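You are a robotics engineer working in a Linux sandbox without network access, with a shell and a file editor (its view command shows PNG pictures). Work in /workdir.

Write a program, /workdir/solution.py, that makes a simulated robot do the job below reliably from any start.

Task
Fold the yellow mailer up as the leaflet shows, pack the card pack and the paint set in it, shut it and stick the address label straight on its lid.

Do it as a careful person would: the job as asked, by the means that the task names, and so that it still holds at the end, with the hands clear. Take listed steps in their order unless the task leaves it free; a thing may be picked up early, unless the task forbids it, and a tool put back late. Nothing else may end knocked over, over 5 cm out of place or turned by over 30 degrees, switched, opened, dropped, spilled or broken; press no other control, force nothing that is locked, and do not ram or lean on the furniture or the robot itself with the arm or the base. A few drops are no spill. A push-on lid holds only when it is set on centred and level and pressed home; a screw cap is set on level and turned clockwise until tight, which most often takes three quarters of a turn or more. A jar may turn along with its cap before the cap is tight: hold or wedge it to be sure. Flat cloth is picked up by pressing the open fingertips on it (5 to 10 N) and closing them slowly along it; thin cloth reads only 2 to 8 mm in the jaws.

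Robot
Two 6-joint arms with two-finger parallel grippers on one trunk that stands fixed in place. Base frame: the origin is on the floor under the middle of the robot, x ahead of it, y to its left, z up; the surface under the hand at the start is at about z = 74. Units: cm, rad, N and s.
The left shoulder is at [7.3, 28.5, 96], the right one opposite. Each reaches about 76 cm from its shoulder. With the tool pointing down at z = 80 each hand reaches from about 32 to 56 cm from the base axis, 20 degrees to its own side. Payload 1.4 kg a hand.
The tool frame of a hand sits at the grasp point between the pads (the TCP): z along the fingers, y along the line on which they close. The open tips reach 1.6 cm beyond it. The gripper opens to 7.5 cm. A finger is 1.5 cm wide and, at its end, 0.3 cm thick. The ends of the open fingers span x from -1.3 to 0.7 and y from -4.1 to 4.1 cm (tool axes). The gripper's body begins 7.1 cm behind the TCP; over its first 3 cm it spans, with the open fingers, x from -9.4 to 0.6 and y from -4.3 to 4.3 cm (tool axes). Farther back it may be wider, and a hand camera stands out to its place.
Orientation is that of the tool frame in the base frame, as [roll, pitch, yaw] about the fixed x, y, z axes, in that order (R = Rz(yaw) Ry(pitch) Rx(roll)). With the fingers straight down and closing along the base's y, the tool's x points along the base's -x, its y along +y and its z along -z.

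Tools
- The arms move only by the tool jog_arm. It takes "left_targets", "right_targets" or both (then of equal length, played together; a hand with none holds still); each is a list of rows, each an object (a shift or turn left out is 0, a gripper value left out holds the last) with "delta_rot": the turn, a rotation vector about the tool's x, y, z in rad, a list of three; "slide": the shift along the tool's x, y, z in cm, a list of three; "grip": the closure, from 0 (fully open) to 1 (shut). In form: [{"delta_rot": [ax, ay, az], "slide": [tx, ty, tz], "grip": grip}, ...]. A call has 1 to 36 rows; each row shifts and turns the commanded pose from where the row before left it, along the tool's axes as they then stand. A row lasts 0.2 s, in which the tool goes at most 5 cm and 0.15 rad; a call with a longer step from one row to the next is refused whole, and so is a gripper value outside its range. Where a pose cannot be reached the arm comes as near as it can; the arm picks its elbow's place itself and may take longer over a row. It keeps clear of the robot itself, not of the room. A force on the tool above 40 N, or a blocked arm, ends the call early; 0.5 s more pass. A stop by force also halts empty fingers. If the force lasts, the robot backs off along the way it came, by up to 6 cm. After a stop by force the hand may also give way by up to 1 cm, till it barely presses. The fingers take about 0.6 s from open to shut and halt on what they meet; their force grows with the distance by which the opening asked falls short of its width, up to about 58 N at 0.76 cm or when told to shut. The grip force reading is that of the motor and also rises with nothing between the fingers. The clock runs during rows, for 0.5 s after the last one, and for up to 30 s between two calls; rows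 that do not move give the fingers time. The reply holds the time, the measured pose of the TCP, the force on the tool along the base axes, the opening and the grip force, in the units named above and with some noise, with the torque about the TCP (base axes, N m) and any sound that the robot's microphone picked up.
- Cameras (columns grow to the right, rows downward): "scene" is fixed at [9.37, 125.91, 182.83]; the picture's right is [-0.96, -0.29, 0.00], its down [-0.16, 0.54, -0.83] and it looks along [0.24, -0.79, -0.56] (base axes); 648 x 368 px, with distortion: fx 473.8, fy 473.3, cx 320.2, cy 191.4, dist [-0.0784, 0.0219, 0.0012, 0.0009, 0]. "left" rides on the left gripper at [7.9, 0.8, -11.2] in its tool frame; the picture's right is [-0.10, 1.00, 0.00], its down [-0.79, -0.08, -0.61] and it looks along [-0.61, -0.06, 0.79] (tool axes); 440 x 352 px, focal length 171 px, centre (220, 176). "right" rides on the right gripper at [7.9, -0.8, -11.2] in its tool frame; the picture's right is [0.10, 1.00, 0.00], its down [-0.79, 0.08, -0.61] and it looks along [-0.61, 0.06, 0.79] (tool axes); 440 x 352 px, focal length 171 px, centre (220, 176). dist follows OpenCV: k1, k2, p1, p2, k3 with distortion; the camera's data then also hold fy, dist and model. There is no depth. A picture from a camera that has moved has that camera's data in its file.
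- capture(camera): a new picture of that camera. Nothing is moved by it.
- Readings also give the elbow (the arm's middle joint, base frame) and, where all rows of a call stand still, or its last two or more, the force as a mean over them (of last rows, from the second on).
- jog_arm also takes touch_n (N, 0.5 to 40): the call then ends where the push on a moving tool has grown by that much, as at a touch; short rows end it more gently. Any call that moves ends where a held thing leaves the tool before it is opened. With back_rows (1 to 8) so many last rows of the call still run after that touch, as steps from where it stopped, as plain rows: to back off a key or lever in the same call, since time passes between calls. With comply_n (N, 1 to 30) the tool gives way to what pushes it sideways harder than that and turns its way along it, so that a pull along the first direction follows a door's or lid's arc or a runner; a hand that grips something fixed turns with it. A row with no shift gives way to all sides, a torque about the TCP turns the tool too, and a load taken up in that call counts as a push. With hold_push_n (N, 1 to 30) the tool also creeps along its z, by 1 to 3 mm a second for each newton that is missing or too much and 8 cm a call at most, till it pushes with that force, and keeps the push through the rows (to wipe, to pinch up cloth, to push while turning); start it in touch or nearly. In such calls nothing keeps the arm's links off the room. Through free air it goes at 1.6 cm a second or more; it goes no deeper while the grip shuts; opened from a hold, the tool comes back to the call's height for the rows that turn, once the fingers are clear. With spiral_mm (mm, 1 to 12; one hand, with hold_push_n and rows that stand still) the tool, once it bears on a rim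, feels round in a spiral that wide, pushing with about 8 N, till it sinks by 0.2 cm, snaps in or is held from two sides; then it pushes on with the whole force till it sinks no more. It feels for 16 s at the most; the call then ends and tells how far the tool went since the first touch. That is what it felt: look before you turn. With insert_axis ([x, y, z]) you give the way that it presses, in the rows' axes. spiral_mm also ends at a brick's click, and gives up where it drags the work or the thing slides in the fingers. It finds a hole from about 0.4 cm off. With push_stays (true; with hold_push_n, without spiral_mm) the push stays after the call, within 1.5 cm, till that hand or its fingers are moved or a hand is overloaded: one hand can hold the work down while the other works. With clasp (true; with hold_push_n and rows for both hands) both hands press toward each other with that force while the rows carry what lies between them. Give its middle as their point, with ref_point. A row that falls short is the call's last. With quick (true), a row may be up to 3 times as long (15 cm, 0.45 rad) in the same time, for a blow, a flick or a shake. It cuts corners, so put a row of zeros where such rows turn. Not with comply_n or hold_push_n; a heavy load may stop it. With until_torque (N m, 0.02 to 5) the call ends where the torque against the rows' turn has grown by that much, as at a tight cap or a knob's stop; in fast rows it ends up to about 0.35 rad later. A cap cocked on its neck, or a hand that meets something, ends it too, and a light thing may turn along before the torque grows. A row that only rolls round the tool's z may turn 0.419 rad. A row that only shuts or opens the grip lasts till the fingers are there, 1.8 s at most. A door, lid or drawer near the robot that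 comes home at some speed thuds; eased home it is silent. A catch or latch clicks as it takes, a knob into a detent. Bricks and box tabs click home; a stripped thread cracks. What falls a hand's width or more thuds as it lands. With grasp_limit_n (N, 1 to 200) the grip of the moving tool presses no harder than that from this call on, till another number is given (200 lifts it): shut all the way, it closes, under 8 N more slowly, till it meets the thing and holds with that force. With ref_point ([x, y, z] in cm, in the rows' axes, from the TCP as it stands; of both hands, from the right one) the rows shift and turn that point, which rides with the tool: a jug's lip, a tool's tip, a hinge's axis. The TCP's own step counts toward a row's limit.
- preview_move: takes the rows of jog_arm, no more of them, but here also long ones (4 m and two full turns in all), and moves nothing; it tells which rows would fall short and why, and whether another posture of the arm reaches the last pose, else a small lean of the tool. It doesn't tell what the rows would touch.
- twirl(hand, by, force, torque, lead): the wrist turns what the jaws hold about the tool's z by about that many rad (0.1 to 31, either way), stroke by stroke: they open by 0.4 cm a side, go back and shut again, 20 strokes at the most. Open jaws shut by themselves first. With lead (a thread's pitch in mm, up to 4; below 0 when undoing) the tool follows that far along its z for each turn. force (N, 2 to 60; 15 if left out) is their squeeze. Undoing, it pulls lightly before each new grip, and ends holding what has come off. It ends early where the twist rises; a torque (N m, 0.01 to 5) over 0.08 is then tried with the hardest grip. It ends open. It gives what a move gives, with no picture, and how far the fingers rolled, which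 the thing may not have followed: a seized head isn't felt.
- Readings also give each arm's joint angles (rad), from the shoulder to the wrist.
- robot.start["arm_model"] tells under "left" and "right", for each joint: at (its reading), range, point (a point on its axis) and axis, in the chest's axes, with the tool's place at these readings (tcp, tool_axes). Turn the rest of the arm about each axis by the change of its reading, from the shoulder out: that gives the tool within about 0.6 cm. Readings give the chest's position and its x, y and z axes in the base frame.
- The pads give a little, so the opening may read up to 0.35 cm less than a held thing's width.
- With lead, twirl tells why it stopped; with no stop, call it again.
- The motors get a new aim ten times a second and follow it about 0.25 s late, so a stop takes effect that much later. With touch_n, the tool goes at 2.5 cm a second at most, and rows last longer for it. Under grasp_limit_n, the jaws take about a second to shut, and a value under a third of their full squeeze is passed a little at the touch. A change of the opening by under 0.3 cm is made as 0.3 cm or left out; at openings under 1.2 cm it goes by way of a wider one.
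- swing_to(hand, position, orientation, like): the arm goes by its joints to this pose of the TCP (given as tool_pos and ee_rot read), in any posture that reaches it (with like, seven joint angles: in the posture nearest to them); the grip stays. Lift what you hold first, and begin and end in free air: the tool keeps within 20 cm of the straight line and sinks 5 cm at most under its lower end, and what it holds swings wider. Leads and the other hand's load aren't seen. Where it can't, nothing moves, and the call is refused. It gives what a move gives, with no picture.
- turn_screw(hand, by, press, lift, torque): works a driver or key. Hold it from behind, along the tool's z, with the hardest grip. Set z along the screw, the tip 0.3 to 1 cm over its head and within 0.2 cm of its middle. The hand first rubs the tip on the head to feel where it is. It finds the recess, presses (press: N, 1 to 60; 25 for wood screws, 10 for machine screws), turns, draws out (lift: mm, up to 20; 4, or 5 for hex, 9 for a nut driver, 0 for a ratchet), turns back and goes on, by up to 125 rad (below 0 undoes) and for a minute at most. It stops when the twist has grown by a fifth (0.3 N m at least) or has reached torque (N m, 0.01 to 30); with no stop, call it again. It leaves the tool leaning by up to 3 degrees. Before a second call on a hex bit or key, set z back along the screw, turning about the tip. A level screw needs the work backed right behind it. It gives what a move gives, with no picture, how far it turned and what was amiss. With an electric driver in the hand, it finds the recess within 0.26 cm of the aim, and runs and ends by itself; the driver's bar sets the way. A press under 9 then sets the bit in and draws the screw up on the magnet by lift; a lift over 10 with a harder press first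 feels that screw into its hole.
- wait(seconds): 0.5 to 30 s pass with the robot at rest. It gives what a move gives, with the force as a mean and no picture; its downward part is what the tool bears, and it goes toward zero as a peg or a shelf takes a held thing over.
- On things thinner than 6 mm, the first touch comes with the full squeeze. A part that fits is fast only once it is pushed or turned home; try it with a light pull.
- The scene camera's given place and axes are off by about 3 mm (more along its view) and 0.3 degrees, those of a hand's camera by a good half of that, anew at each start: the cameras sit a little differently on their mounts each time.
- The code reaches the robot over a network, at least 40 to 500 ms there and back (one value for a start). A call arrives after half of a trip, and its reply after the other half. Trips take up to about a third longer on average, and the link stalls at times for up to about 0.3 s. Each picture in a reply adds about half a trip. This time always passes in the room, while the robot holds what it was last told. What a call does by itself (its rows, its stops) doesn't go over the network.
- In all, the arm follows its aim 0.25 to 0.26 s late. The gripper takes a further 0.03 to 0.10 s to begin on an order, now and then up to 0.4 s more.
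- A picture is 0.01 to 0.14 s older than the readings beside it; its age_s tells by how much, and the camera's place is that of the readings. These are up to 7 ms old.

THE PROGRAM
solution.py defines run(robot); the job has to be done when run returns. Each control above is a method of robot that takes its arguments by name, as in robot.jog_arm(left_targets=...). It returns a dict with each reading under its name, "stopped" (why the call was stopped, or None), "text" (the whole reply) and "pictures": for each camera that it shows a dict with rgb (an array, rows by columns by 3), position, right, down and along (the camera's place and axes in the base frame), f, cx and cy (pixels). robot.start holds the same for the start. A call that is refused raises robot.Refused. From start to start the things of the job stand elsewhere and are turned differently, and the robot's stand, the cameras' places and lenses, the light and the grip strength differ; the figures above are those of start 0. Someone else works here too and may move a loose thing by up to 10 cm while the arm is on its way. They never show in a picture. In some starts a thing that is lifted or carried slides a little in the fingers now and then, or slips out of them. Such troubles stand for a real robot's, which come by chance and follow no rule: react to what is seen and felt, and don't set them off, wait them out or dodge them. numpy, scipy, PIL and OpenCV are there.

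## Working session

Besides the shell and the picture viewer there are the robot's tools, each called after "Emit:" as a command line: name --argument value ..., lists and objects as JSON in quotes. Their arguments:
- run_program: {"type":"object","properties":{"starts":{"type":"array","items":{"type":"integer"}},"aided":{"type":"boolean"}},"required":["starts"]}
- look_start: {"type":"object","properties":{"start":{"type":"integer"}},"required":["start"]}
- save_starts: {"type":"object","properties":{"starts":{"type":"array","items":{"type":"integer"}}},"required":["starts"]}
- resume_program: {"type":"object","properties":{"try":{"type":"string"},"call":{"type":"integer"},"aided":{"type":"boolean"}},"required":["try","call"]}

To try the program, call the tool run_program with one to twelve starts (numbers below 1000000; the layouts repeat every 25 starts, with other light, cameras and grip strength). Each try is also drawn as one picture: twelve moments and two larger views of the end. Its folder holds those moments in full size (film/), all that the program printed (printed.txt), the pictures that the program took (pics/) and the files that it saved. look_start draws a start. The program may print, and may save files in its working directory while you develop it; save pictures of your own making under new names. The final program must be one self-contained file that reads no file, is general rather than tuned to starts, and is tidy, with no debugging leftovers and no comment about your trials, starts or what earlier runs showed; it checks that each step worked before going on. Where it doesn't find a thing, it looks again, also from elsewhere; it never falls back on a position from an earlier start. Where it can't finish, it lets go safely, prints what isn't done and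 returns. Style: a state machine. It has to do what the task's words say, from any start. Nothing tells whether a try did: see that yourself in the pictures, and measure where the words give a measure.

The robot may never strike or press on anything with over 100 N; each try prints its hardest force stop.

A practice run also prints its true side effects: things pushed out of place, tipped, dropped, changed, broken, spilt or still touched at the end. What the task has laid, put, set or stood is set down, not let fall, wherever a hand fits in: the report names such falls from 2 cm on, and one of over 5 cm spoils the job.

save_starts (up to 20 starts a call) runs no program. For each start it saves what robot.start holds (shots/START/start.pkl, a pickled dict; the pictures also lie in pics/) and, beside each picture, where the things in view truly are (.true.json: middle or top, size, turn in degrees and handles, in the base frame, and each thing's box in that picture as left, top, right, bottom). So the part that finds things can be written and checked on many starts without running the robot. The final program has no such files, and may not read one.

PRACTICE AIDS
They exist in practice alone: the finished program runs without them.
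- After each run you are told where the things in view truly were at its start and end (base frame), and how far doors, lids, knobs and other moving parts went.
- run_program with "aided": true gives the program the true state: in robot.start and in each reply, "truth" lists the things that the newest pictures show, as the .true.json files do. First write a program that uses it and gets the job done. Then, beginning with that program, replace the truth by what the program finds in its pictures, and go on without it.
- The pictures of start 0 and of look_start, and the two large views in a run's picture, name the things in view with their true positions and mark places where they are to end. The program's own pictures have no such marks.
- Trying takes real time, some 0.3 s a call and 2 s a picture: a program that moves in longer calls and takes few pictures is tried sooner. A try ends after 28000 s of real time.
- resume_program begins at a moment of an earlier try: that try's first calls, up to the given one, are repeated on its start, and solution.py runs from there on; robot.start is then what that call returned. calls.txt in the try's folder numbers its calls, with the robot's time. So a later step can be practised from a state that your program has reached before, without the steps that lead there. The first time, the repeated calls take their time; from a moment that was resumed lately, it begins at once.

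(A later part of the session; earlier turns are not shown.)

```bash
cd /workdir; cat src/g_job.py
```

```text
# ---------------------------------------------------------------- the job

RIGHT, LEFT = 1, -1
FIRST, SECOND = 1, -1
ROOMY, DRAG_EFFORT, IMPOSSIBLE = 4, 4, 1000
HANDLES = ['front', *product(('inner', 'back ear'), (RIGHT, LEFT))]


class Job(Labeller):
    """The states of the job. Each does nothing that is done already, and raises Trouble if it did not work."""

    first = None    # the side that is folded first

    def angle(self, name):
        return self.mailer.angles[name]

    def hand_at(self, side):
        """The hand next to a side of the mailer."""
        return self.hands[-side]

    def park_both(self):
        for hand in sorted(self.hands.values(), key=lambda hand: -hand.pose[2, 3]):
            self.park(hand)

    # -- getting ready

    def find_mailer(self):
        self.park_both()
        views = [self.view(self.shoot(hand)) for hand in self.hands.values()] + [self.scene_view()]
        self.mailer = search(views, Mailer(np.eye(4)), list(product((30, 40, 50), (-15, -5, 5, 15))), range(0, 360, 20))
        shapes = apply(self.mailer.frames, CORNERS)
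        self.expect(silhouette(views, self.mailer) > 0.3 * sum(view.total(view.clear, shapes) for view in views) + 500,
               'the flat mailer is not to be seen')

    def calibrate(self):
        """Picture the flat mailer from high up, map the table, then go on from lower down."""
        shots = [self.shoot(hand) for hand in self.hands.values()]
        for count, height, passes in ((3, 14, (True, False)), (7, 5, (True, False))):
            for hand in self.hands.values():
                self.tour(hand, count, height, shots)
            shots += [self.shoot(hand) for hand in self.hands.values()]
            self.expect(self.fit_arms(shots, passes) > 0.8, 'the mailer moved while it was being measured')
            self.survey()
            self.park_both()

    def place_mailer(self, phase):
        """Drag the mailer to where the states of a phase have most room, unless they have enough where it is."""
        if self.angle('lid') > 45:
            return
        stay = Rehearsal(self, self.mailer.place).effort(phase) + ROOMY * max(self.setbacks - 1, 0)
        stay += 20 * self.crowding(self.mailer.place, -0.5)
        if stay < ROOMY:
            return
        efforts = [(stay - DRAG_EFFORT, None)]
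        for place in self.work_places():
            efforts.append((Rehearsal(self, place).effort(phase), place))
            if sum(effort < IMPOSSIBLE for effort, _ in efforts) > 4:
                break
        least, goal = min(efforts, key=lambda pair: pair[0])
        if goal is None:
            return
        for attempt in range(1, 9):
            self.free_hands()
            self.drag(self.slide_path(goal))
            miss = max(distance(self.mailer.place, goal) / vec(1, 0.05))
            if miss < 0.9 or miss < 3.5 and Rehearsal(self, self.mailer.place).effort(phase) < least + 1.5 * attempt:
                return
        raise Trouble('the mailer does not follow')

    def drag(self, path):
        """Pull the mailer along a path by the flap that serves best."""
        costs = {}
        for name in HANDLES:
            flat = self.angle(name) < FLIPPED - 4
            if name in self.locked and name != 'front' or flat and not self.imagine(self.mailer, self.plan_flip, name):
                continue
            way = self.imagine(self.mailer.but({name: FLIPPED}) if flat else self.mailer, self.plan_drag, name, path)
            if way:
                costs[name] = way.cost + 0.7 * flat
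                if costs[name] < 3:
                    break
        self.expect(costs, 'no flap to drag the mailer by')
        name = min(costs, key=costs.get)
        self.loosen(name)
        way = self.plan_drag(name, path)
        self.pinch(name, way)
        self.lead(way.hand, way.settings[-1], press=1)
        self.relax(way.hand, [name], 1)
        self.let_go(way.hand)
        self.look(thorough=True)

    # -- folding

    def loosen(self, name):
        """Get a flap's edge off the table."""
        if self.angle(name) < FLIPPED - 4:
            way = self.plan_flip(name)
            self.arrive(way)
            for dip in (5.5, 8, 4, 10):
                self.flip(name, way, dip)
                self.look(thorough=True)
                if self.angle(name) >= FLIPPED - 4:
                    return
            raise Trouble('a flap does not come off the table')

    def crease(self, name):
        """Bend a flap well past upright, so that it stays half up."""
        if self.angle(name) < 50:
            self.loosen(name)
            goals = (120, 110, 100) if name == 'front' else (140, 132, 124, 116)
            way = self.plan_pinch(name, self.hands.values(), ALONG[kind(name)][:2 + (name != 'front')],
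                               [[{name: angle}] for angle in goals])
            self.pinch(name, way)
            self.lead(way.hand, way.settings[-1], press=5.5)
            self.relax(way.hand, [name], 3)
            self.let_go(way.hand)
            self.look(thorough=True)
            self.expect(self.angle(name) > 42, 'a flap has not taken its crease')

    def push_up(self, name, side, angle, spot, wanted, usual):
        """Sweep a flap round until it stays at the wanted angle, or nearly; `usual` is how a sweep leaves the flaps."""
        hand = self.hand_at(side)
        for _ in range(2):
            if self.angle(name) < wanted and name not in self.locked:
                self.sweep(name, self.steadied(hand, self.plan_sweep, name, hand, angle, spot))
                self.bent.update(usual)
                self.mailer = self.mailer.but(usual)
                self.look(thorough=True)
        self.expect(self.angle(name) > wanted - 8, 'a flap does not stay up')

    def stand_front(self):
        """Also settles which side is folded first: the one that leaves the nearer hand to hoist the back wall."""
        if self.first is None:
            side = RIGHT if apply(self.mailer.place, 9 * Y)[1] > 0 else LEFT
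            self.push_up('front', side, 162, (-4 * side, 4.8), 81, {'front': 83, ('front ear', RIGHT): -8, ('front ear', LEFT): -8})
            self.first = side

    def fold_ears(self, which):
        side = which * self.first
        front, back = ('front ear', side), ('back ear', side)
        if self.angle(('outer', side)) < 35:
            self.push_up(front, side, 148, (-1.6 * side, 4), 79, {front: 87})
            self.push_up(back, side, 152, (0, 4), 80, {back: 87})

    def raise_side(self, which):
        side = which * self.first
        hand, outer, inner = self.hand_at(side), ('outer', side), ('inner', side)
        if self.angle(outer) < 35:
            stories = [[{outer: 48, inner: angle - 48}, {outer: 96, inner: angle - 96}] for angle in (120, 108, 96)]
            way = self.steadied(hand, self.plan_pinch, inner, [hand], (0, 2, -2), stories, 2.4, side * vec(0, 12, 25, 35, 45))
            self.pinch(inner, way)
            self.lead(hand, way.settings[-1])
            self.relax(hand, [outer, inner])
            self.let_go(hand)
            self.look(thorough=True)
            self.expect(self.angle(outer) >= 35, 'a side wall does not stay up')

    def plan_hoist(self, side):
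        """A pinch on a back ear that raises the back wall by a stage, or from half way up to the top."""
        now = self.angle('back')
        goals = [95] if now > 15 else []
        goals += [angle for angle in (87, 79, 71, 62, 54) if (now + 15) / 0.58 < angle < now + 65]
        return self.plan_pinch(('back ear', side), [self.hand_at(side)], (side, 0), [[{'back': angle}] for angle in goals],
                               2.8, -side * vec(0, 10, 20, 30, 40, 50))

    def raise_back(self):
        """One hand holds the front wall upright; the other hoists the back wall by its ear, and keeps hold."""
        if self.locked:
            return
        side = -self.first
        hand, helper, ear = self.hand_at(side), self.hand_at(-side), ('back ear', side)
        self.lift_off(hand)
        brace = self.plan_pinch('front', [helper], [5 * side], [[{'front': 89}]], 2.4, side * vec(15, 25))
        self.pinch('front', brace)
        self.lead(helper, brace.settings[-1], press=3)
        self.lead(helper, [{}], press=10)
        for _ in range(6):
            way = self.plan_hoist(side)
            self.pinch(ear, way)
            if way.settings[-1][0]['back'] > 90:
                break
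            self.lead(hand, way.settings[-1], press=3)
            self.relax(hand, ['back', ear], 2)
            self.let_go(hand)
            self.look(thorough=True)
        else:
            raise Trouble('the back wall does not come up')
        self.lead(hand, [{}], press=4)
        self.relax(helper, ['front'], 2)
        self.let_go(helper)
        self.park(helper)
        self.lead(hand, way.settings[-1], press=4)
        self.lead(hand, [{'back': 97}], press=9)
        self.mailer = self.mailer.but({'back': 90})

    def roll_side(self, which):
        """Roll a side wall over its ears and click its tabs home; the other hand holds the back wall or the other side."""
        side = which * self.first
        hand, helper = self.hand_at(side), self.hand_at(-side)
        if ('outer', side) in self.locked:
            return
        if which == FIRST:
            self.lead(helper, [{'back': 88}], press=9)
        plan = self.plan_roll if which == FIRST else partial(self.steadied, hand, self.plan_roll)
        self.roll(side, plan(hand, side))
        if which == FIRST:
            self.jaws(hand, 1.5)
            self.lead(helper, [{'back': 97}], press=9)
        self.seat(hand, side)
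        parts = ['front', 'back', *product(SIDE_PARTS, [side])]
        self.locked.update(parts)
        self.mailer = self.mailer.but({**dict.fromkeys(parts, 90), 'lid': 0})
        (self.let_go if which == FIRST else self.lift_off)(helper)
        self.hold(hand, hand.target.pose)
        if which == SECOND:
            self.lift_off(hand)
        self.look(thorough=True)

    # -- packing, shutting and labelling

    def in_box(self, name, M):
        return np.all(np.abs(apply(inv(self.mailer.place) @ M, solid(SIZES[name]))[:, :2]) < (9.2, 6.4))

    def pack(self, name):
        if name in self.aboard:
            return
        self.confirm(name)
        if not self.in_box(name, self.things[name]):
            way = self.plan_pack(name)
            self.pick(name, way)
            self.stow(name, way.hand, way.settings[1])
            self.look(thorough=True)
            self.confirm(name)
            self.expect(self.in_box(name, self.things[name]), 'the %s is not in the box' % name)
        self.aboard[name] = inv(self.mailer.place) @ self.things.pop(name)
        self.obstacles.pop(name, None)
        self.astray.discard(name)

    def fold_wing(self, side):
        if self.angle('lid') < 45:
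            self.push_up(('wing', side), side, 156, (side, 4), 86, {('wing', side): 93})
            self.lift_off(self.hand_at(-side))

    def fold_tuck(self):
        if self.angle('tuck') < 45:
            self.crease_tuck(self.plan_tuck())
            self.look(thorough=True)
            self.expect(self.angle('tuck') > 40, 'the tuck flap has not taken its crease')

    def shut_lid(self):
        if self.angle('lid') < 82:
            self.shut(self.plan_shut())
            self.park_both()
            self.look(thorough=True)
            self.expect(self.angle('lid') >= 82, 'the lid does not stay shut')
        self.locked.update(NAMES)
        self.mailer = self.seen = self.mailer.but({'lid': 90, 'tuck': 90})

    def stick_label(self):
        if 'label' in self.aboard:
            return
        if not self.carried:
            self.confirm('label')
            if not self.on_lid(self.things['label']):
                self.peel(self.plan_peel())
        if self.carried:
            self.lay()
            self.look()
            self.confirm('label')
        self.expect(self.on_lid(self.things['label']), 'the label is not on the lid')
        self.astray.discard('label')
        self.aboard['label'] = inv(self.mailer.place) @ self.things.pop('label')

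    def on_lid(self, M):
        return distance(M, self.label_spot())[0] < 5

    def press_label(self):
        self.rub(self.plan_rub())
        self.park_both()
        self.things['label'] = self.mailer.place @ self.aboard.pop('label')
        self.look()
        self.stick_label()

    # -- after trouble

    def free_hands(self):
        """Put back goods that are carried, let go of the mailer and park."""
        for hand, (name, grip, source) in list(self.carried.items()):
            if name in GOODS and hand.opening > 3:
                with suppress(Trouble):
                    self.travel(hand, shifted(source, 3.5 * Z))
                    self.set_down(hand, source, grip)
            if name in GOODS and hand in self.carried:
                self.hand_over(hand)
            if name in self.things:
                self.astray.add(name)
        for hand in sorted(self.hands.values(), key=lambda hand: hand.busy is not None):
            with suppress(Trouble):
                if hand.busy is True:
                    self.lift_off(hand)
                elif hand not in self.carried:
                    self.back_out(hand)
        self.park_both()

    def back_out(self, hand):
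        """Open a hand that may have a flap between its fingers, and draw it back."""
        M, (held, *_), hand.busy = hand.pose, hand.busy or [None], None
        if held:
            self.mailer = self.mailer.but({name: self.rests[name] for name in (held, PANELS[held][0])})
        if held or self.clearance(hand, M[None], hand.opening, self.mailer.frames) < 3:
            gape = Target(M, min(hand.opening + 2.5, OPEN))
            self.move(hand, Target(M, hand.opening), gape, gape, loose=True, grasp_limit_n=200)
            self.withdraw(hand, M)

    def recover(self):
        self.free_hands()
        if self.table_edge:
            self.locked.discard('lid')
            self.doubts = np.maximum(self.doubts, 12)
            self.look(thorough=True)
            if self.astray:
                for name in list(self.things):
                    self.seek(name, self.things[name])


class Rehearsal(Job):
    """The job in thought, with the mailer in some place: every move goes as planned."""

    def __init__(self, job, place):
        vars(self).update(deepcopy({**vars(job), 'robot': None, 'views': []}))
        self.costs = [0]
        if place is not job.mailer.place:
            self.mailer = job.mailer.but({'place': place})
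            for hand in self.hands.values():
                hand.busy = None

    def effort(self, phase):
        """How cramped the states of a phase are; very much so for each that cannot be reached."""
        for done, (action, *arguments) in enumerate(phase.values()):
            try:
                action(self, *arguments)
            except Trouble:
                return IMPOSSIBLE * (len(phase) - done) + DRAG_EFFORT
        return np.sum(np.maximum(np.subtract(self.costs, 1.5), 0) ** 2)

    def choose(self, *arguments, **options):
        way = super().choose(*arguments, **options)
        self.costs.append(way.cost)
        return way

    def move(self, hand, *targets, **options):
        hand.target = hand.line(targets[-1:], np.inf, np.inf)[-1]
        hand.opening = max(hand.target.opening, CARD)

    def travel(self, hand, goal, opening=None):
        self.move(hand, Target(goal, opening))

    def notice(self, name, expected=None):
        return expected, True

    def skip(self, *arguments, **options):
        pass

    expect = play = jaws = wait = settle = look = confirm = seat = skip


# The states, phase by phase. After trouble the machine goes back to the start of the phase.
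PHASES = {
    'get ready': {
        'find the mailer': (Job.find_mailer,),
        'calibrate the arms': (Job.calibrate,)},
    'crease': {
        'crease the front wall': (Job.crease, 'front'),
        'crease the right back ear': (Job.crease, ('back ear', RIGHT)),
        'crease the left back ear': (Job.crease, ('back ear', LEFT)),
        'crease the right inner wall': (Job.crease, ('inner', RIGHT)),
        'crease the left inner wall': (Job.crease, ('inner', LEFT))},
    'fold the first side': {
        'stand the front wall up': (Job.stand_front,),
        'fold the first ears in': (Job.fold_ears, FIRST),
        'raise the first side wall': (Job.raise_side, FIRST),
        'raise the back wall': (Job.raise_back,),
        'roll the first side wall over': (Job.roll_side, FIRST)},
    'fold the second side': {
        'fold the second ears in': (Job.fold_ears, SECOND),
        'raise the second side wall': (Job.raise_side, SECOND),
        'roll the second side wall over': (Job.roll_side, SECOND)},
    'pack': {
        'pack the card pack': (Job.pack, 'card pack'),
        'pack the paint set': (Job.pack, 'paint set')},
    'finish': {
        'fold the right wing': (Job.fold_wing, RIGHT),
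        'fold the left wing': (Job.fold_wing, LEFT),
        'fold the tuck flap': (Job.fold_tuck,),
        'shut the lid': (Job.shut_lid,),
        'stick the label on': (Job.stick_label,),
        'press the label down': (Job.press_label,)}}
TRIES = 5


def state_table():
    """state: (action and its arguments, next state, state after trouble)."""
    rows = []
    for title, phase in PHASES.items():
        states = {'make room to ' + title: (Job.place_mailer, phase), **phase} if rows else phase
        rows += [(state, action, next(iter(states))) for state, action in states.items()]
    return {state: (action, after[0], back) for (state, action, back), after in zip(rows, rows[1:] + [[None]])}


STATES = state_table()


def work(job, state):
    """Run the machine from a state on. Gives the state that it had to give up in, if any."""
    failures, troubled = Counter(), False
    while state:
        (action, *arguments), onward, back = STATES[state]
        try:
            if troubled:
                job.recover()
            job.setbacks = max(failures.values(), default=0)
            action(job, *arguments)
            failures[state], state, troubled = 0, onward, False
        except (Trouble, job.robot.Refused) as error:
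            print('Could not %s: %s.' % (state, error))
            failures[state] += 1
            if failures[state] >= TRIES:
                return state
            state, troubled = back, True
    return None


def run(robot):
    job, order = Job(robot), list(STATES)
    stuck = work(job, order[0])
    if stuck:
        with suppress(Trouble, robot.Refused):
            job.free_hands()
        print('Not done: %s.' % ', '.join(order[order.index(stuck):]))
    else:
        print('The mailer is folded, packed, shut and labelled.')
```

```bash
cd /workdir; cat src/b_arm.py
```

```text
# ---------------------------------------------------------------- moving

class Trouble(Exception):
    """A step could not be done as planned; the job looks again and retries."""


class NoRoom(Trouble):
    """The arms cannot do a step with the mailer where it is."""


# A true tool pose, the jaws' opening, and the force and moment to exert there.
Target = namedtuple('Target', 'pose opening push', defaults=(None, np.zeros(6)))
OUT_OF_REACH = 'a pose was out of reach'
USUAL_ERRORS = np.r_[np.zeros(18), 0, 0.001, -0.0005, 0.009, 0.013, 0.006]


def pressing(M, opening, force, side=0.0):
    """Target that exerts a force with the fingertips, `side` cm off the middle."""
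    lever = M[:3, :3] @ vec(0, side, TIP) / 100
    return Target(M, opening, np.r_[force, np.cross(lever, force)])


class Hand:
    """One arm: its readings, its calibration and what it was last told."""

    def __init__(self, side, reply):
        self.side, self.name = side, 'left' if side > 0 else 'right'
        self.errors = USUAL_ERRORS.copy()
        self.parking = pose(aim(vec(0.15, -0.25 * side, -1), vec(-1, 0.8 * side, 0)), (31, 30 * side, 95))
        self.busy = None
        self.casts = []
        self.cargo = np.zeros((0, 4))
        self.update(reply)
        self.rebase()
        self.mount = inv(self.read) @ camera_of(reply['pictures'][self.name])

    def update(self, reply):
        R = Rotation.from_euler('xyz', reply[self.name + '_ee_rot']).as_matrix()
        self.read = pose(R, reply[self.name + '_tool_pos'])
        self.q = inverse(self.side, self.read)[0]
        self.opening = reply[self.name + '_opening']

    def rebase(self):
        """Take the measured pose as the commanded one, as the robot does after a stop."""
        self.commanded, self.commanded_q, self.wanted_q = self.read, self.q, self.q
        self.lead, self.trim, self.checks = np.zeros(6), np.zeros(6), 0
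        self.target = Target(self.pose, self.opening)

    def check(self):
        """In free air the readings show what is commanded, which a stop leaves a little uncertain."""
        shown = chain(self.side, self.q + self.lead)[0]
        self.checks = 1 + self.checks * np.all(np.less(distance(self.commanded, shown), (1, 0.04)))
        self.commanded = blend(self.commanded, shown, max(1 / self.checks, 0.15))
        self.commanded_q = inverse(self.side, self.commanded)[0]

    @property
    def load(self):
        """Joint torques beyond friction."""
        lag = self.commanded_q - self.q
        return (lag - np.clip(lag, -FRICTION, FRICTION)) * STIFFNESS

    @property
    def pose(self):
        return true_pose(self.side, self.q, self.errors, self.load)

    def tip(self, side=0):
        return apply(self.pose, (0, side * self.opening / 2, TIP))

    def joints_for(self, M):
        """The joint readings at which the tool truly has this pose."""
        read = M
        for _ in range(3):
            q, _ = inverse(self.side, read)
            read = chain(self.side, q)[0] @ inv(true_pose(self.side, q, self.errors)) @ M
        return inverse(self.side, read)[0]

    def room(self, M):
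        """How far poses are from the arm's limits, in a measure like centimetres."""
        q, slack = inverse(self.side, M)
        q = q - self.errors[:6]
        return np.minimum(20 * np.minimum(q - LIMITS[:, 0], LIMITS[:, 1] - q).min(-1), 2 * slack) - 1.2

    def balls(self, M=None):
        return arm_balls(self.side, self.target.pose if M is None else M, self.target.opening)

    def command(self, target):
        """Pose to command for a target: ahead of it by the friction and the load."""
        q = self.joints_for(target.pose)
        self.lead = np.clip(self.lead + 3 * (q - self.wanted_q), -FRICTION, FRICTION)
        self.wanted_q, self.target = q, target
        load = torques(self.side, q, target.push[:3], target.pose[:3, 3], target.push[3:])
        q = q + self.lead + self.trim + load * (1 / STIFFNESS + self.errors[18:24])
        self.commanded_q = np.clip(q, LIMITS[:, 0] + 0.01, LIMITS[:, 1] - 0.01)
        return chain(self.side, self.commanded_q)[0]

    def line(self, targets, speed, spin):
        """Targets at even steps along straight lines."""
        steps, last = [], self.target
        for goal in targets:
            goal = goal if isinstance(goal, Target) else Target(goal)
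            if goal.opening is None:
                goal = goal._replace(opening=last.opening)
            shift, angle = distance(last.pose, goal.pose)
            count = int(np.ceil(max(shift / speed, angle / spin, abs(goal.opening - last.opening) / 1.5,
                                    np.abs(goal.push - last.push).max() / (3.5 if goal.push[2] < last.push[2] else 6), 0.5)))
            for t in np.arange(1, count + 1) / count:
                steps.append(Target(blend(last.pose, goal.pose, t), last.opening * (1 - t) + goal.opening * t,
                                    last.push * (1 - t) + goal.push * t))
            last = goal
        return steps


def block(M, size):
    """An obstacle: a box that stands on the pose M."""
    return inv(M @ pose(None, (0, 0, size[2] / 2))), vec(*size) / 2


def outside(obstacle, points):
    """Distance of points from an obstacle."""
    into, half = obstacle
    beyond = np.abs(apply(into, points)) - half
    return np.linalg.norm(np.maximum(beyond, 0), axis=-1) + np.minimum(beyond.max(-1), 0)


FIXTURES = {'table': block(flat_pose(60, 0, 0, TABLE - 10), (120, 240, 10)),
            'trunk': block(flat_pose(0, 0, 0, 60), (34.5, 87, 26.5)),
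            'leaflet': block(flat_pose(78, 0, 0), (22, 200, 30)),
            'unseen': block(flat_pose(45, 0, 0), (60, 240, 9))}


class Arms:
    """Both arms, with a map of what they must keep clear of."""

    def __init__(self, robot):
        self.robot = robot
        self.hands = {side: Hand(side, robot.start) for side in (1, -1)}
        self.obstacles = dict(FIXTURES)
        self.mailer = Mailer(np.eye(4))
        self.clicks = 0
        self.random = np.random.default_rng(0)

    def other(self, hand):
        return self.hands[-hand.side]

    def expect(self, condition, complaint):
        if not condition:
            raise Trouble(complaint)

    def take(self, reply, moving):
        """Note a reply. A stop cancels what both arms were told; a hand that only held something down presses anew."""
        for hand in self.hands.values():
            hand.update(reply)
        self.clicks += str(reply.get('heard')).count('click')
        if reply['stopped'] or 'pose is now the measured' in reply['text']:
            resting = {hand: hand.target for hand in self.hands.values() if hand not in moving}
            for hand in self.hands.values():
                hand.rebase()
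            for hand, target in resting.items():
                hand.target = hand.target._replace(opening=target.opening)
                if target.push.any():
                    self.play({hand: hand.line([target], 2, 0.1)})
        return reply

    def wait(self, seconds):
        self.take(self.robot.wait(seconds=seconds), [hand for hand in self.hands.values() if hand.target.push[2] < -20])

    def play(self, paths, **options):
        """Run targets, one a row. Gives what went wrong, if anything; a push may aim beyond the arm's reach."""
        rows, short = {hand: [] for hand in paths}, False
        pressed = any(target.push.any() for hand, path in paths.items() for target in [hand.target, *path])
        for i in range(max(map(len, paths.values()))):
            goals = {hand: hand.command(path[min(i, len(path) - 1)]) for hand, path in paths.items()}
            gaps = np.array([distance(hand.commanded, M) for hand, M in goals.items()])
            count = int(np.ceil(max((gaps / (4.8, 0.145)).max(), 0.5)))
            for hand, M in goals.items():
                begin = hand.commanded
                for t in np.arange(1, count + 1) / count:
                    step = inv(hand.commanded) @ blend(begin, M, t)
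                    hand.commanded = hand.commanded @ step
                    rows[hand].append({'slide': step[:3, 3].tolist(), 'delta_rot': rotvec(step[:3, :3]).tolist(),
                                       'grip': float(np.clip(1 - hand.target.opening / OPEN, 0, 1))})
                hand.commanded = M
        for i in range(0, max(map(len, rows.values())), 36):
            batch = {hand.name + '_targets': mine[i:i + 36] for hand, mine in rows.items()}
            reply = self.take(self.robot.jog_arm(**batch, **options), paths)
            if reply['stopped']:
                return reply['stopped']
            short = short or 'short by' in reply['text']
        if short:
            for hand in paths:
                hand.checks = 0
                if not pressed:
                    hand.rebase()
        return OUT_OF_REACH if short and not pressed else None

    def move(self, hand, *targets, speed=2.0, spin=0.1, loose=False, **options):
        """Straight lines through targets. A stop is trouble, but a `loose` hand may lose its hold or fall short."""
        steps = hand.line(targets, speed, spin)
        for _ in range(4):
            stop = self.play({hand: steps}, **options)
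            if not stop or loose and stop == OUT_OF_REACH:
                return
            if 'left the tool' not in stop or hand.name in stop and not loose:
                break
            nearest = np.argmin([distance(hand.pose, step.pose) @ vec(1, 15) for step in steps])
            steps = hand.line(steps[min(nearest + 1, len(steps) - 1):], speed, spin)
        raise Trouble(stop)

    def jaws(self, hand, opening, **options):
        """Work the fingers and leave the arm as it is told."""
        rows = [{'grip': float(1 - opening / OPEN)}] * 2
        self.take(self.robot.jog_arm(**{hand.name + '_targets': rows}, **options), [hand])
        hand.target = hand.target._replace(opening=opening)

    def settle(self, hand, tolerance=0.12):
        """In free air, take out what is left between the tool and its target."""
        for _ in range(3):
            shift, angle = distance(hand.pose, hand.target.pose)
            if shift < tolerance and angle < 0.012:
                return
            miss = hand.wanted_q - hand.q
            lead = np.where(np.abs(miss) > 0.0015, np.sign(miss) * FRICTION, hand.lead)
            hand.trim = np.clip(hand.trim + 0.8 * miss * (lead * hand.lead > 0), -0.02, 0.02)
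            hand.lead = lead
            self.move(hand, hand.target)

    # -- clearance and routes

    def clearance(self, hand, poses, opening, frames, touching=(), partner=None):
        """For each pose, the least gap of an arm from itself, the room, the mailer's panels and the other arm.

        The fingers may meet whatever `touching` names; the table stands for flat panels, too."""
        balls = arm_balls(hand.side, poses, opening)
        centres = np.concatenate([balls, apply(poses, hand.cargo[:, :3])], 1)
        radii = np.r_[RADII, hand.cargo[:, 3]]
        gaps = panel_gaps(frames, centres) - radii
        met = np.array([name in touching for name in NAMES]) | ('table' in touching) & (frames[..., 2, 2] > 0.995)
        gaps[..., :FINGERS] += 99 * met[..., None]
        gaps = [gaps.min((1, 2)), own_gap(balls)]
        for name, obstacle in self.obstacles.items():
            gaps.append((outside(obstacle, centres) - radii)[:, FINGERS * (name in touching):].min(1))
        if partner is not None:
            apart = cdist(centres.reshape(-1, 3), partner.reshape(-1, 3)) - np.resize(RADII, partner.size // 3)
            gaps.append((apart.min(1).reshape(len(poses), -1) - radii).min(1) - 1)
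        return np.min(gaps, axis=0)

    def route(self, hand, goal, opening):
        """A path of poses to the goal that is straight in the joints between a few waypoints."""
        begin, side = hand.target.pose, hand.side
        gaps = partial(self.clearance, hand, opening=max(opening, hand.target.opening),
                       frames=self.mailer.frames, partner=self.other(hand).balls())
        ends = np.array([begin, goal])
        tight = gaps(ends)

        def leg(a, b):
            count = int(np.ceil(max(np.abs((b - a) * (50, 50, 40, 32, 28, 22)).sum() / 4.5, 1)))
            poses = chain(side, np.linspace(a, b, count + 1)[1:])[0]
            need = (tight - 0.3 + 0.15 * cdist(poses[:, :3, 3], ends[:, :3, 3])).min(1)
            return list(poses) if np.all(gaps(poses) >= np.minimum(need, 2.0)) else None

        draw, rest, joints = self.random.uniform, vec(0.1, 0.1, 1.4, 1.2, 1.57, 0), inverse(side, ends)[0]
        low, high = np.minimum(LIMITS[:, 0] + 0.12, joints.min(0)), np.maximum(LIMITS[:, 1] - 0.12, joints.max(0))
        for attempt in range(500):
            lifts = np.maximum(draw(-0.3, 1, 3), 0) * min(attempt / (1 + len(hand.cargo)), 15)
            stops = [inverse(side, shifted(M, lift * Z))[0] for M, lift in zip(ends, lifts)]
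            middle = stops[0] + (stops[1] - stops[0]) * draw(0.2, 0.8)
            if attempt % 3 == 1:
                stops.insert(1, inverse(side, shifted(chain(side, middle)[0], (draw(-16, 2), draw(-6, 6), lifts[2])))[0])
            elif attempt % 3 == 2 and attempt > 12 * (1 + len(hand.cargo)):
                stops.insert(1, middle + (rest - middle) * draw(0, 1.2, 6))
            stops = [joints[0], *np.clip(stops, low, high), joints[1]]
            path = []
            for a, b in zip(stops, stops[1:]):
                poses = leg(a, b)
                if poses is None:
                    break
                path += poses
            else:
                return path
        raise NoRoom('no free way for the %s hand' % hand.name)

    def travel(self, hand, goal, opening=None):
        """Go through free air to a pose."""
        opening = hand.target.opening if opening is None else opening
        path, kept = self.route(hand, goal, opening), [hand.target.pose]
        for M, after in zip(path, path[1:]):
            shift, angle = distance(kept[-1], after)
            if shift > 4.3 or angle > 0.125:
                kept.append(M)
        hand.trim = np.zeros(6)
        self.move(hand, *kept[1:3], *(Target(M, opening) for M in kept[3:] + [goal]), speed=4.5, spin=0.135)
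        if not len(hand.cargo):
            hand.check()

    def park(self, hand):
        """If the other hand is in the way and holds nothing down, that one goes first."""
        other = self.other(hand)
        if distance(hand.target.pose, hand.parking)[0] > 1:
            try:
                self.travel(hand, hand.parking, 0)
            except NoRoom:
                self.expect(not other.busy, 'the %s hand is hemmed in' % hand.name)
                self.travel(other, other.parking, 0)
                self.travel(hand, hand.parking, 0)

    def leeway(self, hand, poses, opening, mailer):
        """How far poses are from the arm's limits and from all that is not between or under the fingers."""
        touching = [*NAMES, *self.obstacles.keys() - {'trunk'}]
        return np.minimum(hand.room(poses), self.clearance(hand, poses, opening, mailer.frames, touching, self.other(hand).balls()))

    def withdraw(self, hand, M):
        """Draw the fingers back along themselves, and upward where the arm cannot go that far."""
        backs, merits = (7, 5, 3.2, 1.5), (0.3, 0.2, 0.1, -0.9)
        ways = np.array([(back_off(M, min(by, 3)), shifted(back_off(M, by), (7 - by) * Z)) for by in backs])
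        rooms = self.leeway(hand, ways.reshape(-1, 4, 4), hand.target.opening, self.mailer).reshape(-1, 2).min(1)
        self.move(hand, *ways[np.argmax(np.minimum(rooms, 0) + merits)], loose=True)
```

```bash
cd /workdir; cat src/e_pack.py src/f_label.py
```

```text
# ---------------------------------------------------------------- packing and shutting

BERTHS = {'card pack': 3.0, 'paint set': -3.5}
SHOVE = 2.0    # how far the box slides away while its tuck flap is creased


class Packer(Folder):
    """Lays the goods in the box and shuts its lid."""

    def berth(self, name):
        return self.mailer.place @ pose(turn(Z, 90), (BERTHS[name], 0.9, CARD))

    def plan_pack(self, name):
        """A grip across an item. The hand has to slant to fit in front of the upright lid.

        Near the robot it picks with less slant and the item pivots as it lands; far off it leans outward."""
        ways, width = [], SIZES[name][1]

        def across(slant, lean):
            R = turn(X, lean) @ aim(vec(sind(slant), 0, -cosd(slant)), -X)
            return tip_at(R, (-0.2, 0, 0.25 + 0.7 * sind(slant) + 2.2 * abs(sind(lean))))

        for slant, lean, end in product((34, 29, 39, 20, 10, 2, -6), (0, 6, -6, 12, -12), (0, 180)):
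            grip, hold = pose(turn(Z, end)) @ across(slant, lean), across(max(slant, 29), lean)
            here, there = self.things[name] @ grip, self.berth(name) @ hold
            keys = [(shifted(back_off(here, 4), 2 * Z), OPEN), (here, OPEN), (shifted(there, 9 * Z), width), (there, width)]
            ways += [Way(hand, [key + (self.mailer,) for key in keys], (grip, hold), abs(slant - 34) / 20 + abs(lean) / 9)
                     for hand in self.hands.values()]
        return self.choose(ways, ['table', 'board', *GOODS], 'take the ' + name)

    def approach(self, name, way):
        """Bring a hand to a thing and find that thing again from there."""
        self.arrive(way)
        M, certain = self.notice(name, self.things[name])
        self.expect(certain and distance(M, self.things[name])[0] < 2, 'the %s is not where it was' % name)
        self.note(name, M)

    def take_up(self, name, hand, grip, balls):
        """Note that a hand carries a thing; `balls` cover it in its own frame."""
        self.carried[hand] = name, grip, self.things.pop(name) @ grip
        self.obstacles.pop(name, None)
        hand.cargo = np.c_[apply(inv(grip), balls), np.full(len(balls), 2)]

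    def hand_over(self, hand, M=None):
        """Note that a hand carries nothing any more, and what it had lies below it."""
        name, grip, _ = self.carried.pop(hand)
        hand.cargo, M = np.zeros((0, 4)), hand.pose @ inv(grip) if M is None else M
        self.things[name] = flat_pose(*M[:2, 3], yaw_of(M), self.levels(name, M[:3, 3])[0])

    def pick(self, name, way):
        hand, (grip, _), width = way.hand, way.settings, SIZES[name][1]
        self.approach(name, way)
        M = self.things[name] @ grip
        self.move(hand, shifted(M, 2.5 * Z))
        self.settle(hand)
        self.move(hand, M, speed=0.8)
        self.jaws(hand, 0, grasp_limit_n=30)
        self.clench(hand)
        self.expect(abs(hand.opening - width) < 0.6, 'the %s is not between the fingers' % name)
        self.take_up(name, hand, grip, list(product((-3, 0, 3), (-width / 4, width / 4), [0.9])))
        self.move(hand, shifted(M, 3.5 * Z))

    def set_down(self, hand, M, hold):
        self.move(hand, shifted(M, 2.5 * Z), speed=1.2)
        self.settle(hand, 0.2)
        self.move(hand, shifted(M, -0.2 * Z), pressing(M, 0, -4 * Z), speed=0.7)
        width = hand.opening
        self.hand_over(hand, M @ inv(hold))
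        self.jaws(hand, width + 0.9)
        self.move(hand, Target(M, width + 0.9), back_off(M, 2.5), shifted(back_off(M, 7), 4 * Z))

    def stow(self, name, hand, hold):
        """Set the item in the jaws down in its berth; `hold` is the tool's pose in the item's frame."""
        ahead = self.mailer.place[:3, 1]
        self.travel(hand, shifted(self.berth(name) @ hold, 9 * Z - 4 * ahead))
        self.look()
        M = self.berth(name) @ hold
        above = shifted(M, 8 * Z - 0.8 * ahead)
        (self.move if distance(above, hand.pose)[0] < 5 else self.travel)(hand, above)
        self.set_down(hand, M, hold)

    def plan_tuck(self):
        """Nothing holds the box, so the jaws must close nearly in line with the flap."""
        stories = [[{'lid': -6, 'tuck': angle}] for angle in (94, 86, 78)]
        return self.plan_pinch('tuck', self.hands.values(), (0, 2.5, -2.5), stories, slants=(0, 15, -15), bends=(10, 18))

    def crease_tuck(self, way):
        """Lead the tuck flap forward, then open the jaws and take it on with the upper fingertip."""
        hand = way.hand
        self.pinch('tuck', way)
        self.lead(hand, way.settings[-1], press=5)
        M, flap, begin = hand.target.pose, self.mailer.flap('tuck'), self.mailer.angles['tuck']
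        spot, upper = apply(inv(flap) @ M, TIP * Z) - CARD / 2 * Z, -np.sign(M[:3, 1] @ flap[:3, 2])
        hand.busy = None

        def at(angle, share, force):
            state = self.mailer.but({'tuck': angle})
            touch = apply(state.flap('tuck'), spot)
            R = turn(self.mailer.place[:3, 0], -25 * share) @ M[:3, :3]
            opening = 1 + 2.6 * share
            push = force * unit(apply(state.flap('lid'), (spot[0], 0, 0)) - touch)
            return pressing(tip_at(R, touch, upper * opening / 2), opening, push, upper * opening / 2)

        self.move(hand, *(at(begin + (125 - begin) * t, t, 7) for t in np.linspace(0, 1, 9)), loose=True)
        self.move(hand, at(95, 1, 4), at(65, 1, 0), at(50, 1, 0), back_off(at(50, 1, 0).pose, 5), loose=True)
        self.mailer = self.mailer.but({'lid': 2, 'tuck': 56, 'place': self.mailer.place @ pose(None, SHOVE * Y)})

    def corner(self, facing, lid, tuck, pitch, slack):
        """Jaws round the lid's edge: one fingertip on the tuck flap, the other `slack` cm off the lid."""
        mailer = self.mailer.but({'lid': lid, 'tuck': tuck})
        R = mailer.place[:3, :3] @ turn(X, pitch) @ aim(-Z, facing * X)
        touch, crease = apply(mailer.flap('tuck'), (0, 3.8, -CARD / 2)), mailer.flap('tuck')[:3, 3]
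        across, normal = -facing * R[:, 1], -mailer.flap('lid')[:3, 2]
        opening = max(across @ (crease - touch), normal @ (crease - touch) / (normal @ across)) + CARD / 2 + slack
        return tip_at(R, touch, facing * opening / 2), opening, mailer

    def over_lid(self, facing, lid, force):
        """Open jaws, the hinder fingertip pressing on the lid."""
        R = self.mailer.place[:3, :3] @ aim(-Z, facing * X)
        touch = apply(self.mailer.flap('lid', lid), (0, 7.4, -CARD / 2))
        return pressing(tip_at(R, touch, -facing * 3), 6, -force * Z, -facing * 3)

    def shut_path(self, stance, step):
        """How the lid is brought down until the tuck flap is behind the front wall, unless it is there."""
        (facing, pitch), lid, tuck = stance, self.mailer.angles['lid'], self.mailer.angles['tuck']
        if lid > 66:
            M = self.over_lid(facing, lid - 8, 0).pose
            return [(shifted(M, 4 * Z), 6, self.mailer), (M, 6, self.mailer)]
        stages = np.array([(lid, tuck - 15, pitch, 2.2), (lid + 2, max(tuck, 90), pitch, 1.8),
                           (max(lid + 2, 10), 122, pitch - 6, 1.2), (max(lid + 2, 26), 138, pitch - 10, 0.2),
                           (max(lid + 2, 50), 138, 32, 0), (72, 136, 50, 0)])
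        keys = [self.corner(facing, *(a * (1 - t) + b * t)) for a, b in zip(stages, stages[1:]) for t in np.arange(0, 1, step)]
        return [(back_off(keys[0][0], 3), keys[0][1], self.mailer)] + keys + [self.corner(facing, *stages[-1])]

    def plan_shut(self):
        ways = [Way(hand, self.shut_path(stance, 1), stance, stance[1] / 20)
                for hand in self.hands.values() for stance in product((1, -1), (15, 22, 29, 36))]
        return self.choose(ways, ['lid', 'tuck', 'front'], 'shut the lid')

    def shut(self, way):
        """Bring the lid down with the tuck flap held in, let the flap spring out in the box and press the lid home."""
        hand, press = way.hand, partial(self.over_lid, way.settings[0])
        self.arrive(way)
        self.follow(hand, self.shut_path(way.settings, 0.25))
        self.move(hand, press(76, 4), speed=0.5, spin=0.06, loose=True)
        self.move(hand, press(82, 5), press(90, 8), press(90, 15), speed=0.7)
        self.wait(1)
        self.move(hand, press(90, 0), shifted(press(90, 0).pose, 8 * Z))
        self.mailer = self.mailer.but({'lid': 90, 'tuck': 90})


# ---------------------------------------------------------------- the label

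STRIP = SIZES['label'][1] / 3


def sloping(deg):
    return vec(0, cosd(deg), -sind(deg))


class Labeller(Packer):
    """Peels the label off its feeder and sticks it on the lid."""

    label_way = None

    def label_spot(self):
        return self.mailer.place @ pose(None, (0, 0, LID_TOP))

    def on_label(self, stance, laid):
        """Tool pose in the frame of a label that is held by its near end and `laid` (0 to 1) from its far end on."""
        pitch, slant, facing = stance
        hang = pitch + 7
        bend = 1.5 * STRIP * Y - STRIP * (sloping(hang * (1 - laid) ** 2) + sloping(hang * (1 - laid ** 2)))
        R = aim(sloping(pitch), facing * X) @ turn(Y, slant)
        return tip_at(R, bend - (1.8 * cosd(pitch) + 0.5 * abs(sind(slant))) * sloping(pitch) + 0.3 * R[:, 0])

    def plan_peel(self):
        """A pinch on the label's free end, as flat as the arm can make it both at the feeder and at the box."""
        ways = []
        for hand, stance in product(self.hands.values(), product((38, 46, 54, 62), (0, 20, -20, 35, -35), (1, -1))):
            here, spot = self.things['label'] @ self.on_label(stance, 1), self.label_spot()
            keys = [(back_off(here, 5), 6.5), (here, 6.5), (shifted(here, 9 * Z), 0),
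                    (shifted(spot @ self.on_label(stance, 0), 3 * Z), 0), (spot @ self.on_label(stance, 1), 2.5),
                    (spot @ shifted(self.on_label(stance, 1), (0, -4, 0.3)), 2.5)]
            ways.append(Way(hand, [key + (self.mailer,) for key in keys], stance, stance[0] / 40 + abs(stance[1]) / 40))
        return self.choose(ways, ['feeder', 'lid', 'tuck', 'front'], 'take the label')

    def peel(self, way):
        """Lift the label's free end with the lower finger, pinch it and roll it up off the feeder."""
        hand, stance = way.hand, way.settings
        self.approach('label', way)
        label = self.things['label']
        M = label @ self.on_label(stance, 1)
        self.move(hand, back_off(M, 2))
        self.settle(hand)
        under = 2 * (3.6 + apply(inv(label) @ M, TIP * Z)[1]) / sind(stance[0])
        self.move(hand, M, Target(shifted(M, -0.6 * Z), under), shifted(M, 0.4 * Z), Target(M, 0.8), speed=0.5)
        self.jaws(hand, 0, grasp_limit_n=30)
        self.clench(hand)
        self.move(hand, *(label @ self.on_label(stance, t) for t in (0.8, 0.6, 0.3, 0)), speed=0.6)
        self.move(hand, shifted(hand.target.pose, 4 * Z))
        self.take_up('label', hand, self.on_label(stance, 0), [(-2, 3.4, 1), (2, 3.4, 1)])
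        self.label_way = way

    def lay(self):
        """Touch the label's far end on the lid and roll the rest down.

        The lower finger sticks to the glue, so the other hand pins the label while that finger is drawn out."""
        hand, stance = self.label_way.hand, self.label_way.settings
        helper = self.other(hand)
        self.park(helper)
        self.travel(hand, shifted(self.label_spot() @ self.on_label(stance, 0), 3 * Z))
        self.look()
        path = [self.label_spot() @ self.on_label(stance, t) for t in np.linspace(0, 1, 5)]
        self.move(hand, shifted(path[0], Z))
        self.settle(hand)
        self.move(hand, *path, speed=0.4)
        self.hand_over(hand, self.label_spot())
        with suppress(Trouble):
            (above, *_), (M, *_) = self.plan_pin(helper).keys
            self.travel(helper, above, 0)
            self.move(helper, shifted(M, 0.7 * Z), speed=1.5)
            self.hold(helper, M)
        M, back = shifted(path[-1], 0.3 * Z), -4 * self.mailer.place[:3, 1]
        self.move(hand, Target(M, 2.2), speed=0.5, loose=True)
        self.move(hand, shifted(M, back), shifted(M, back + 4 * Z), speed=0.6, loose=True)
        self.lift_off(helper)

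    def plan_pin(self, hand):
        """Shut fingers on the label's far half, clear of the hand at its near end."""
        ways = []
        for x, y, inward, ahead, roll in product((0, 2), (3, 1), (0.2, 0.5, 0.8), (-0.3, 0, 0.3), range(-90, 91, 30)):
            R = aim(vec(inward * hand.side, ahead, -1), turn(Z, roll) @ -Y)
            M = self.label_spot() @ tip_at(R, (-x * hand.side, y, 0.1))
            keys = [(shifted(M, 5 * Z), 0, self.mailer), (M, 0, self.mailer)]
            ways.append(Way(hand, keys, R, np.hypot(ahead, inward - 0.3) + 0.1 * (x - y + 3)))
        return self.choose(ways, ['lid', 'tuck', 'front', 'back'], 'pin the label', self.other(hand).balls())

    def plan_rub(self):
        ways = []
        for hand, ahead, inward, facing in product(self.hands.values(), (0, 0.2), (0, 0.2, 0.4), (1, -1)):
            R = aim(vec(0, ahead, -1), -Y) if facing > 0 else aim(vec(inward * hand.side, ahead, -1), hand.side * X)
            keys = [(self.label_spot() @ tip_at(R, (0, y, z)), 4.4, self.mailer) for y, z in ((3, 4), (3, 0), (-3, 0))]
            ways.append(Way(hand, keys, R, ahead + inward + (facing < 0)))
        return self.choose(ways, ['lid', 'tuck', 'front', 'back'], 'press the label on')

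    def rub(self, way):
        """Press the label on all over with the fingertips."""
        hand = way.hand
        self.arrive(way)
        for opening, y in product((0.8, 4.4), (3.4, 1.1, -1.1, -3.4)):
            M = self.label_spot() @ tip_at(way.settings, (0, y, 0))
            self.move(hand, Target(shifted(M, 1.2 * Z), opening), M, *[pressing(M, opening, -10 * Z)] * 3, M,
                      shifted(M, 1.2 * Z), speed=1.2)
        self.move(hand, shifted(M, 7 * Z))
```

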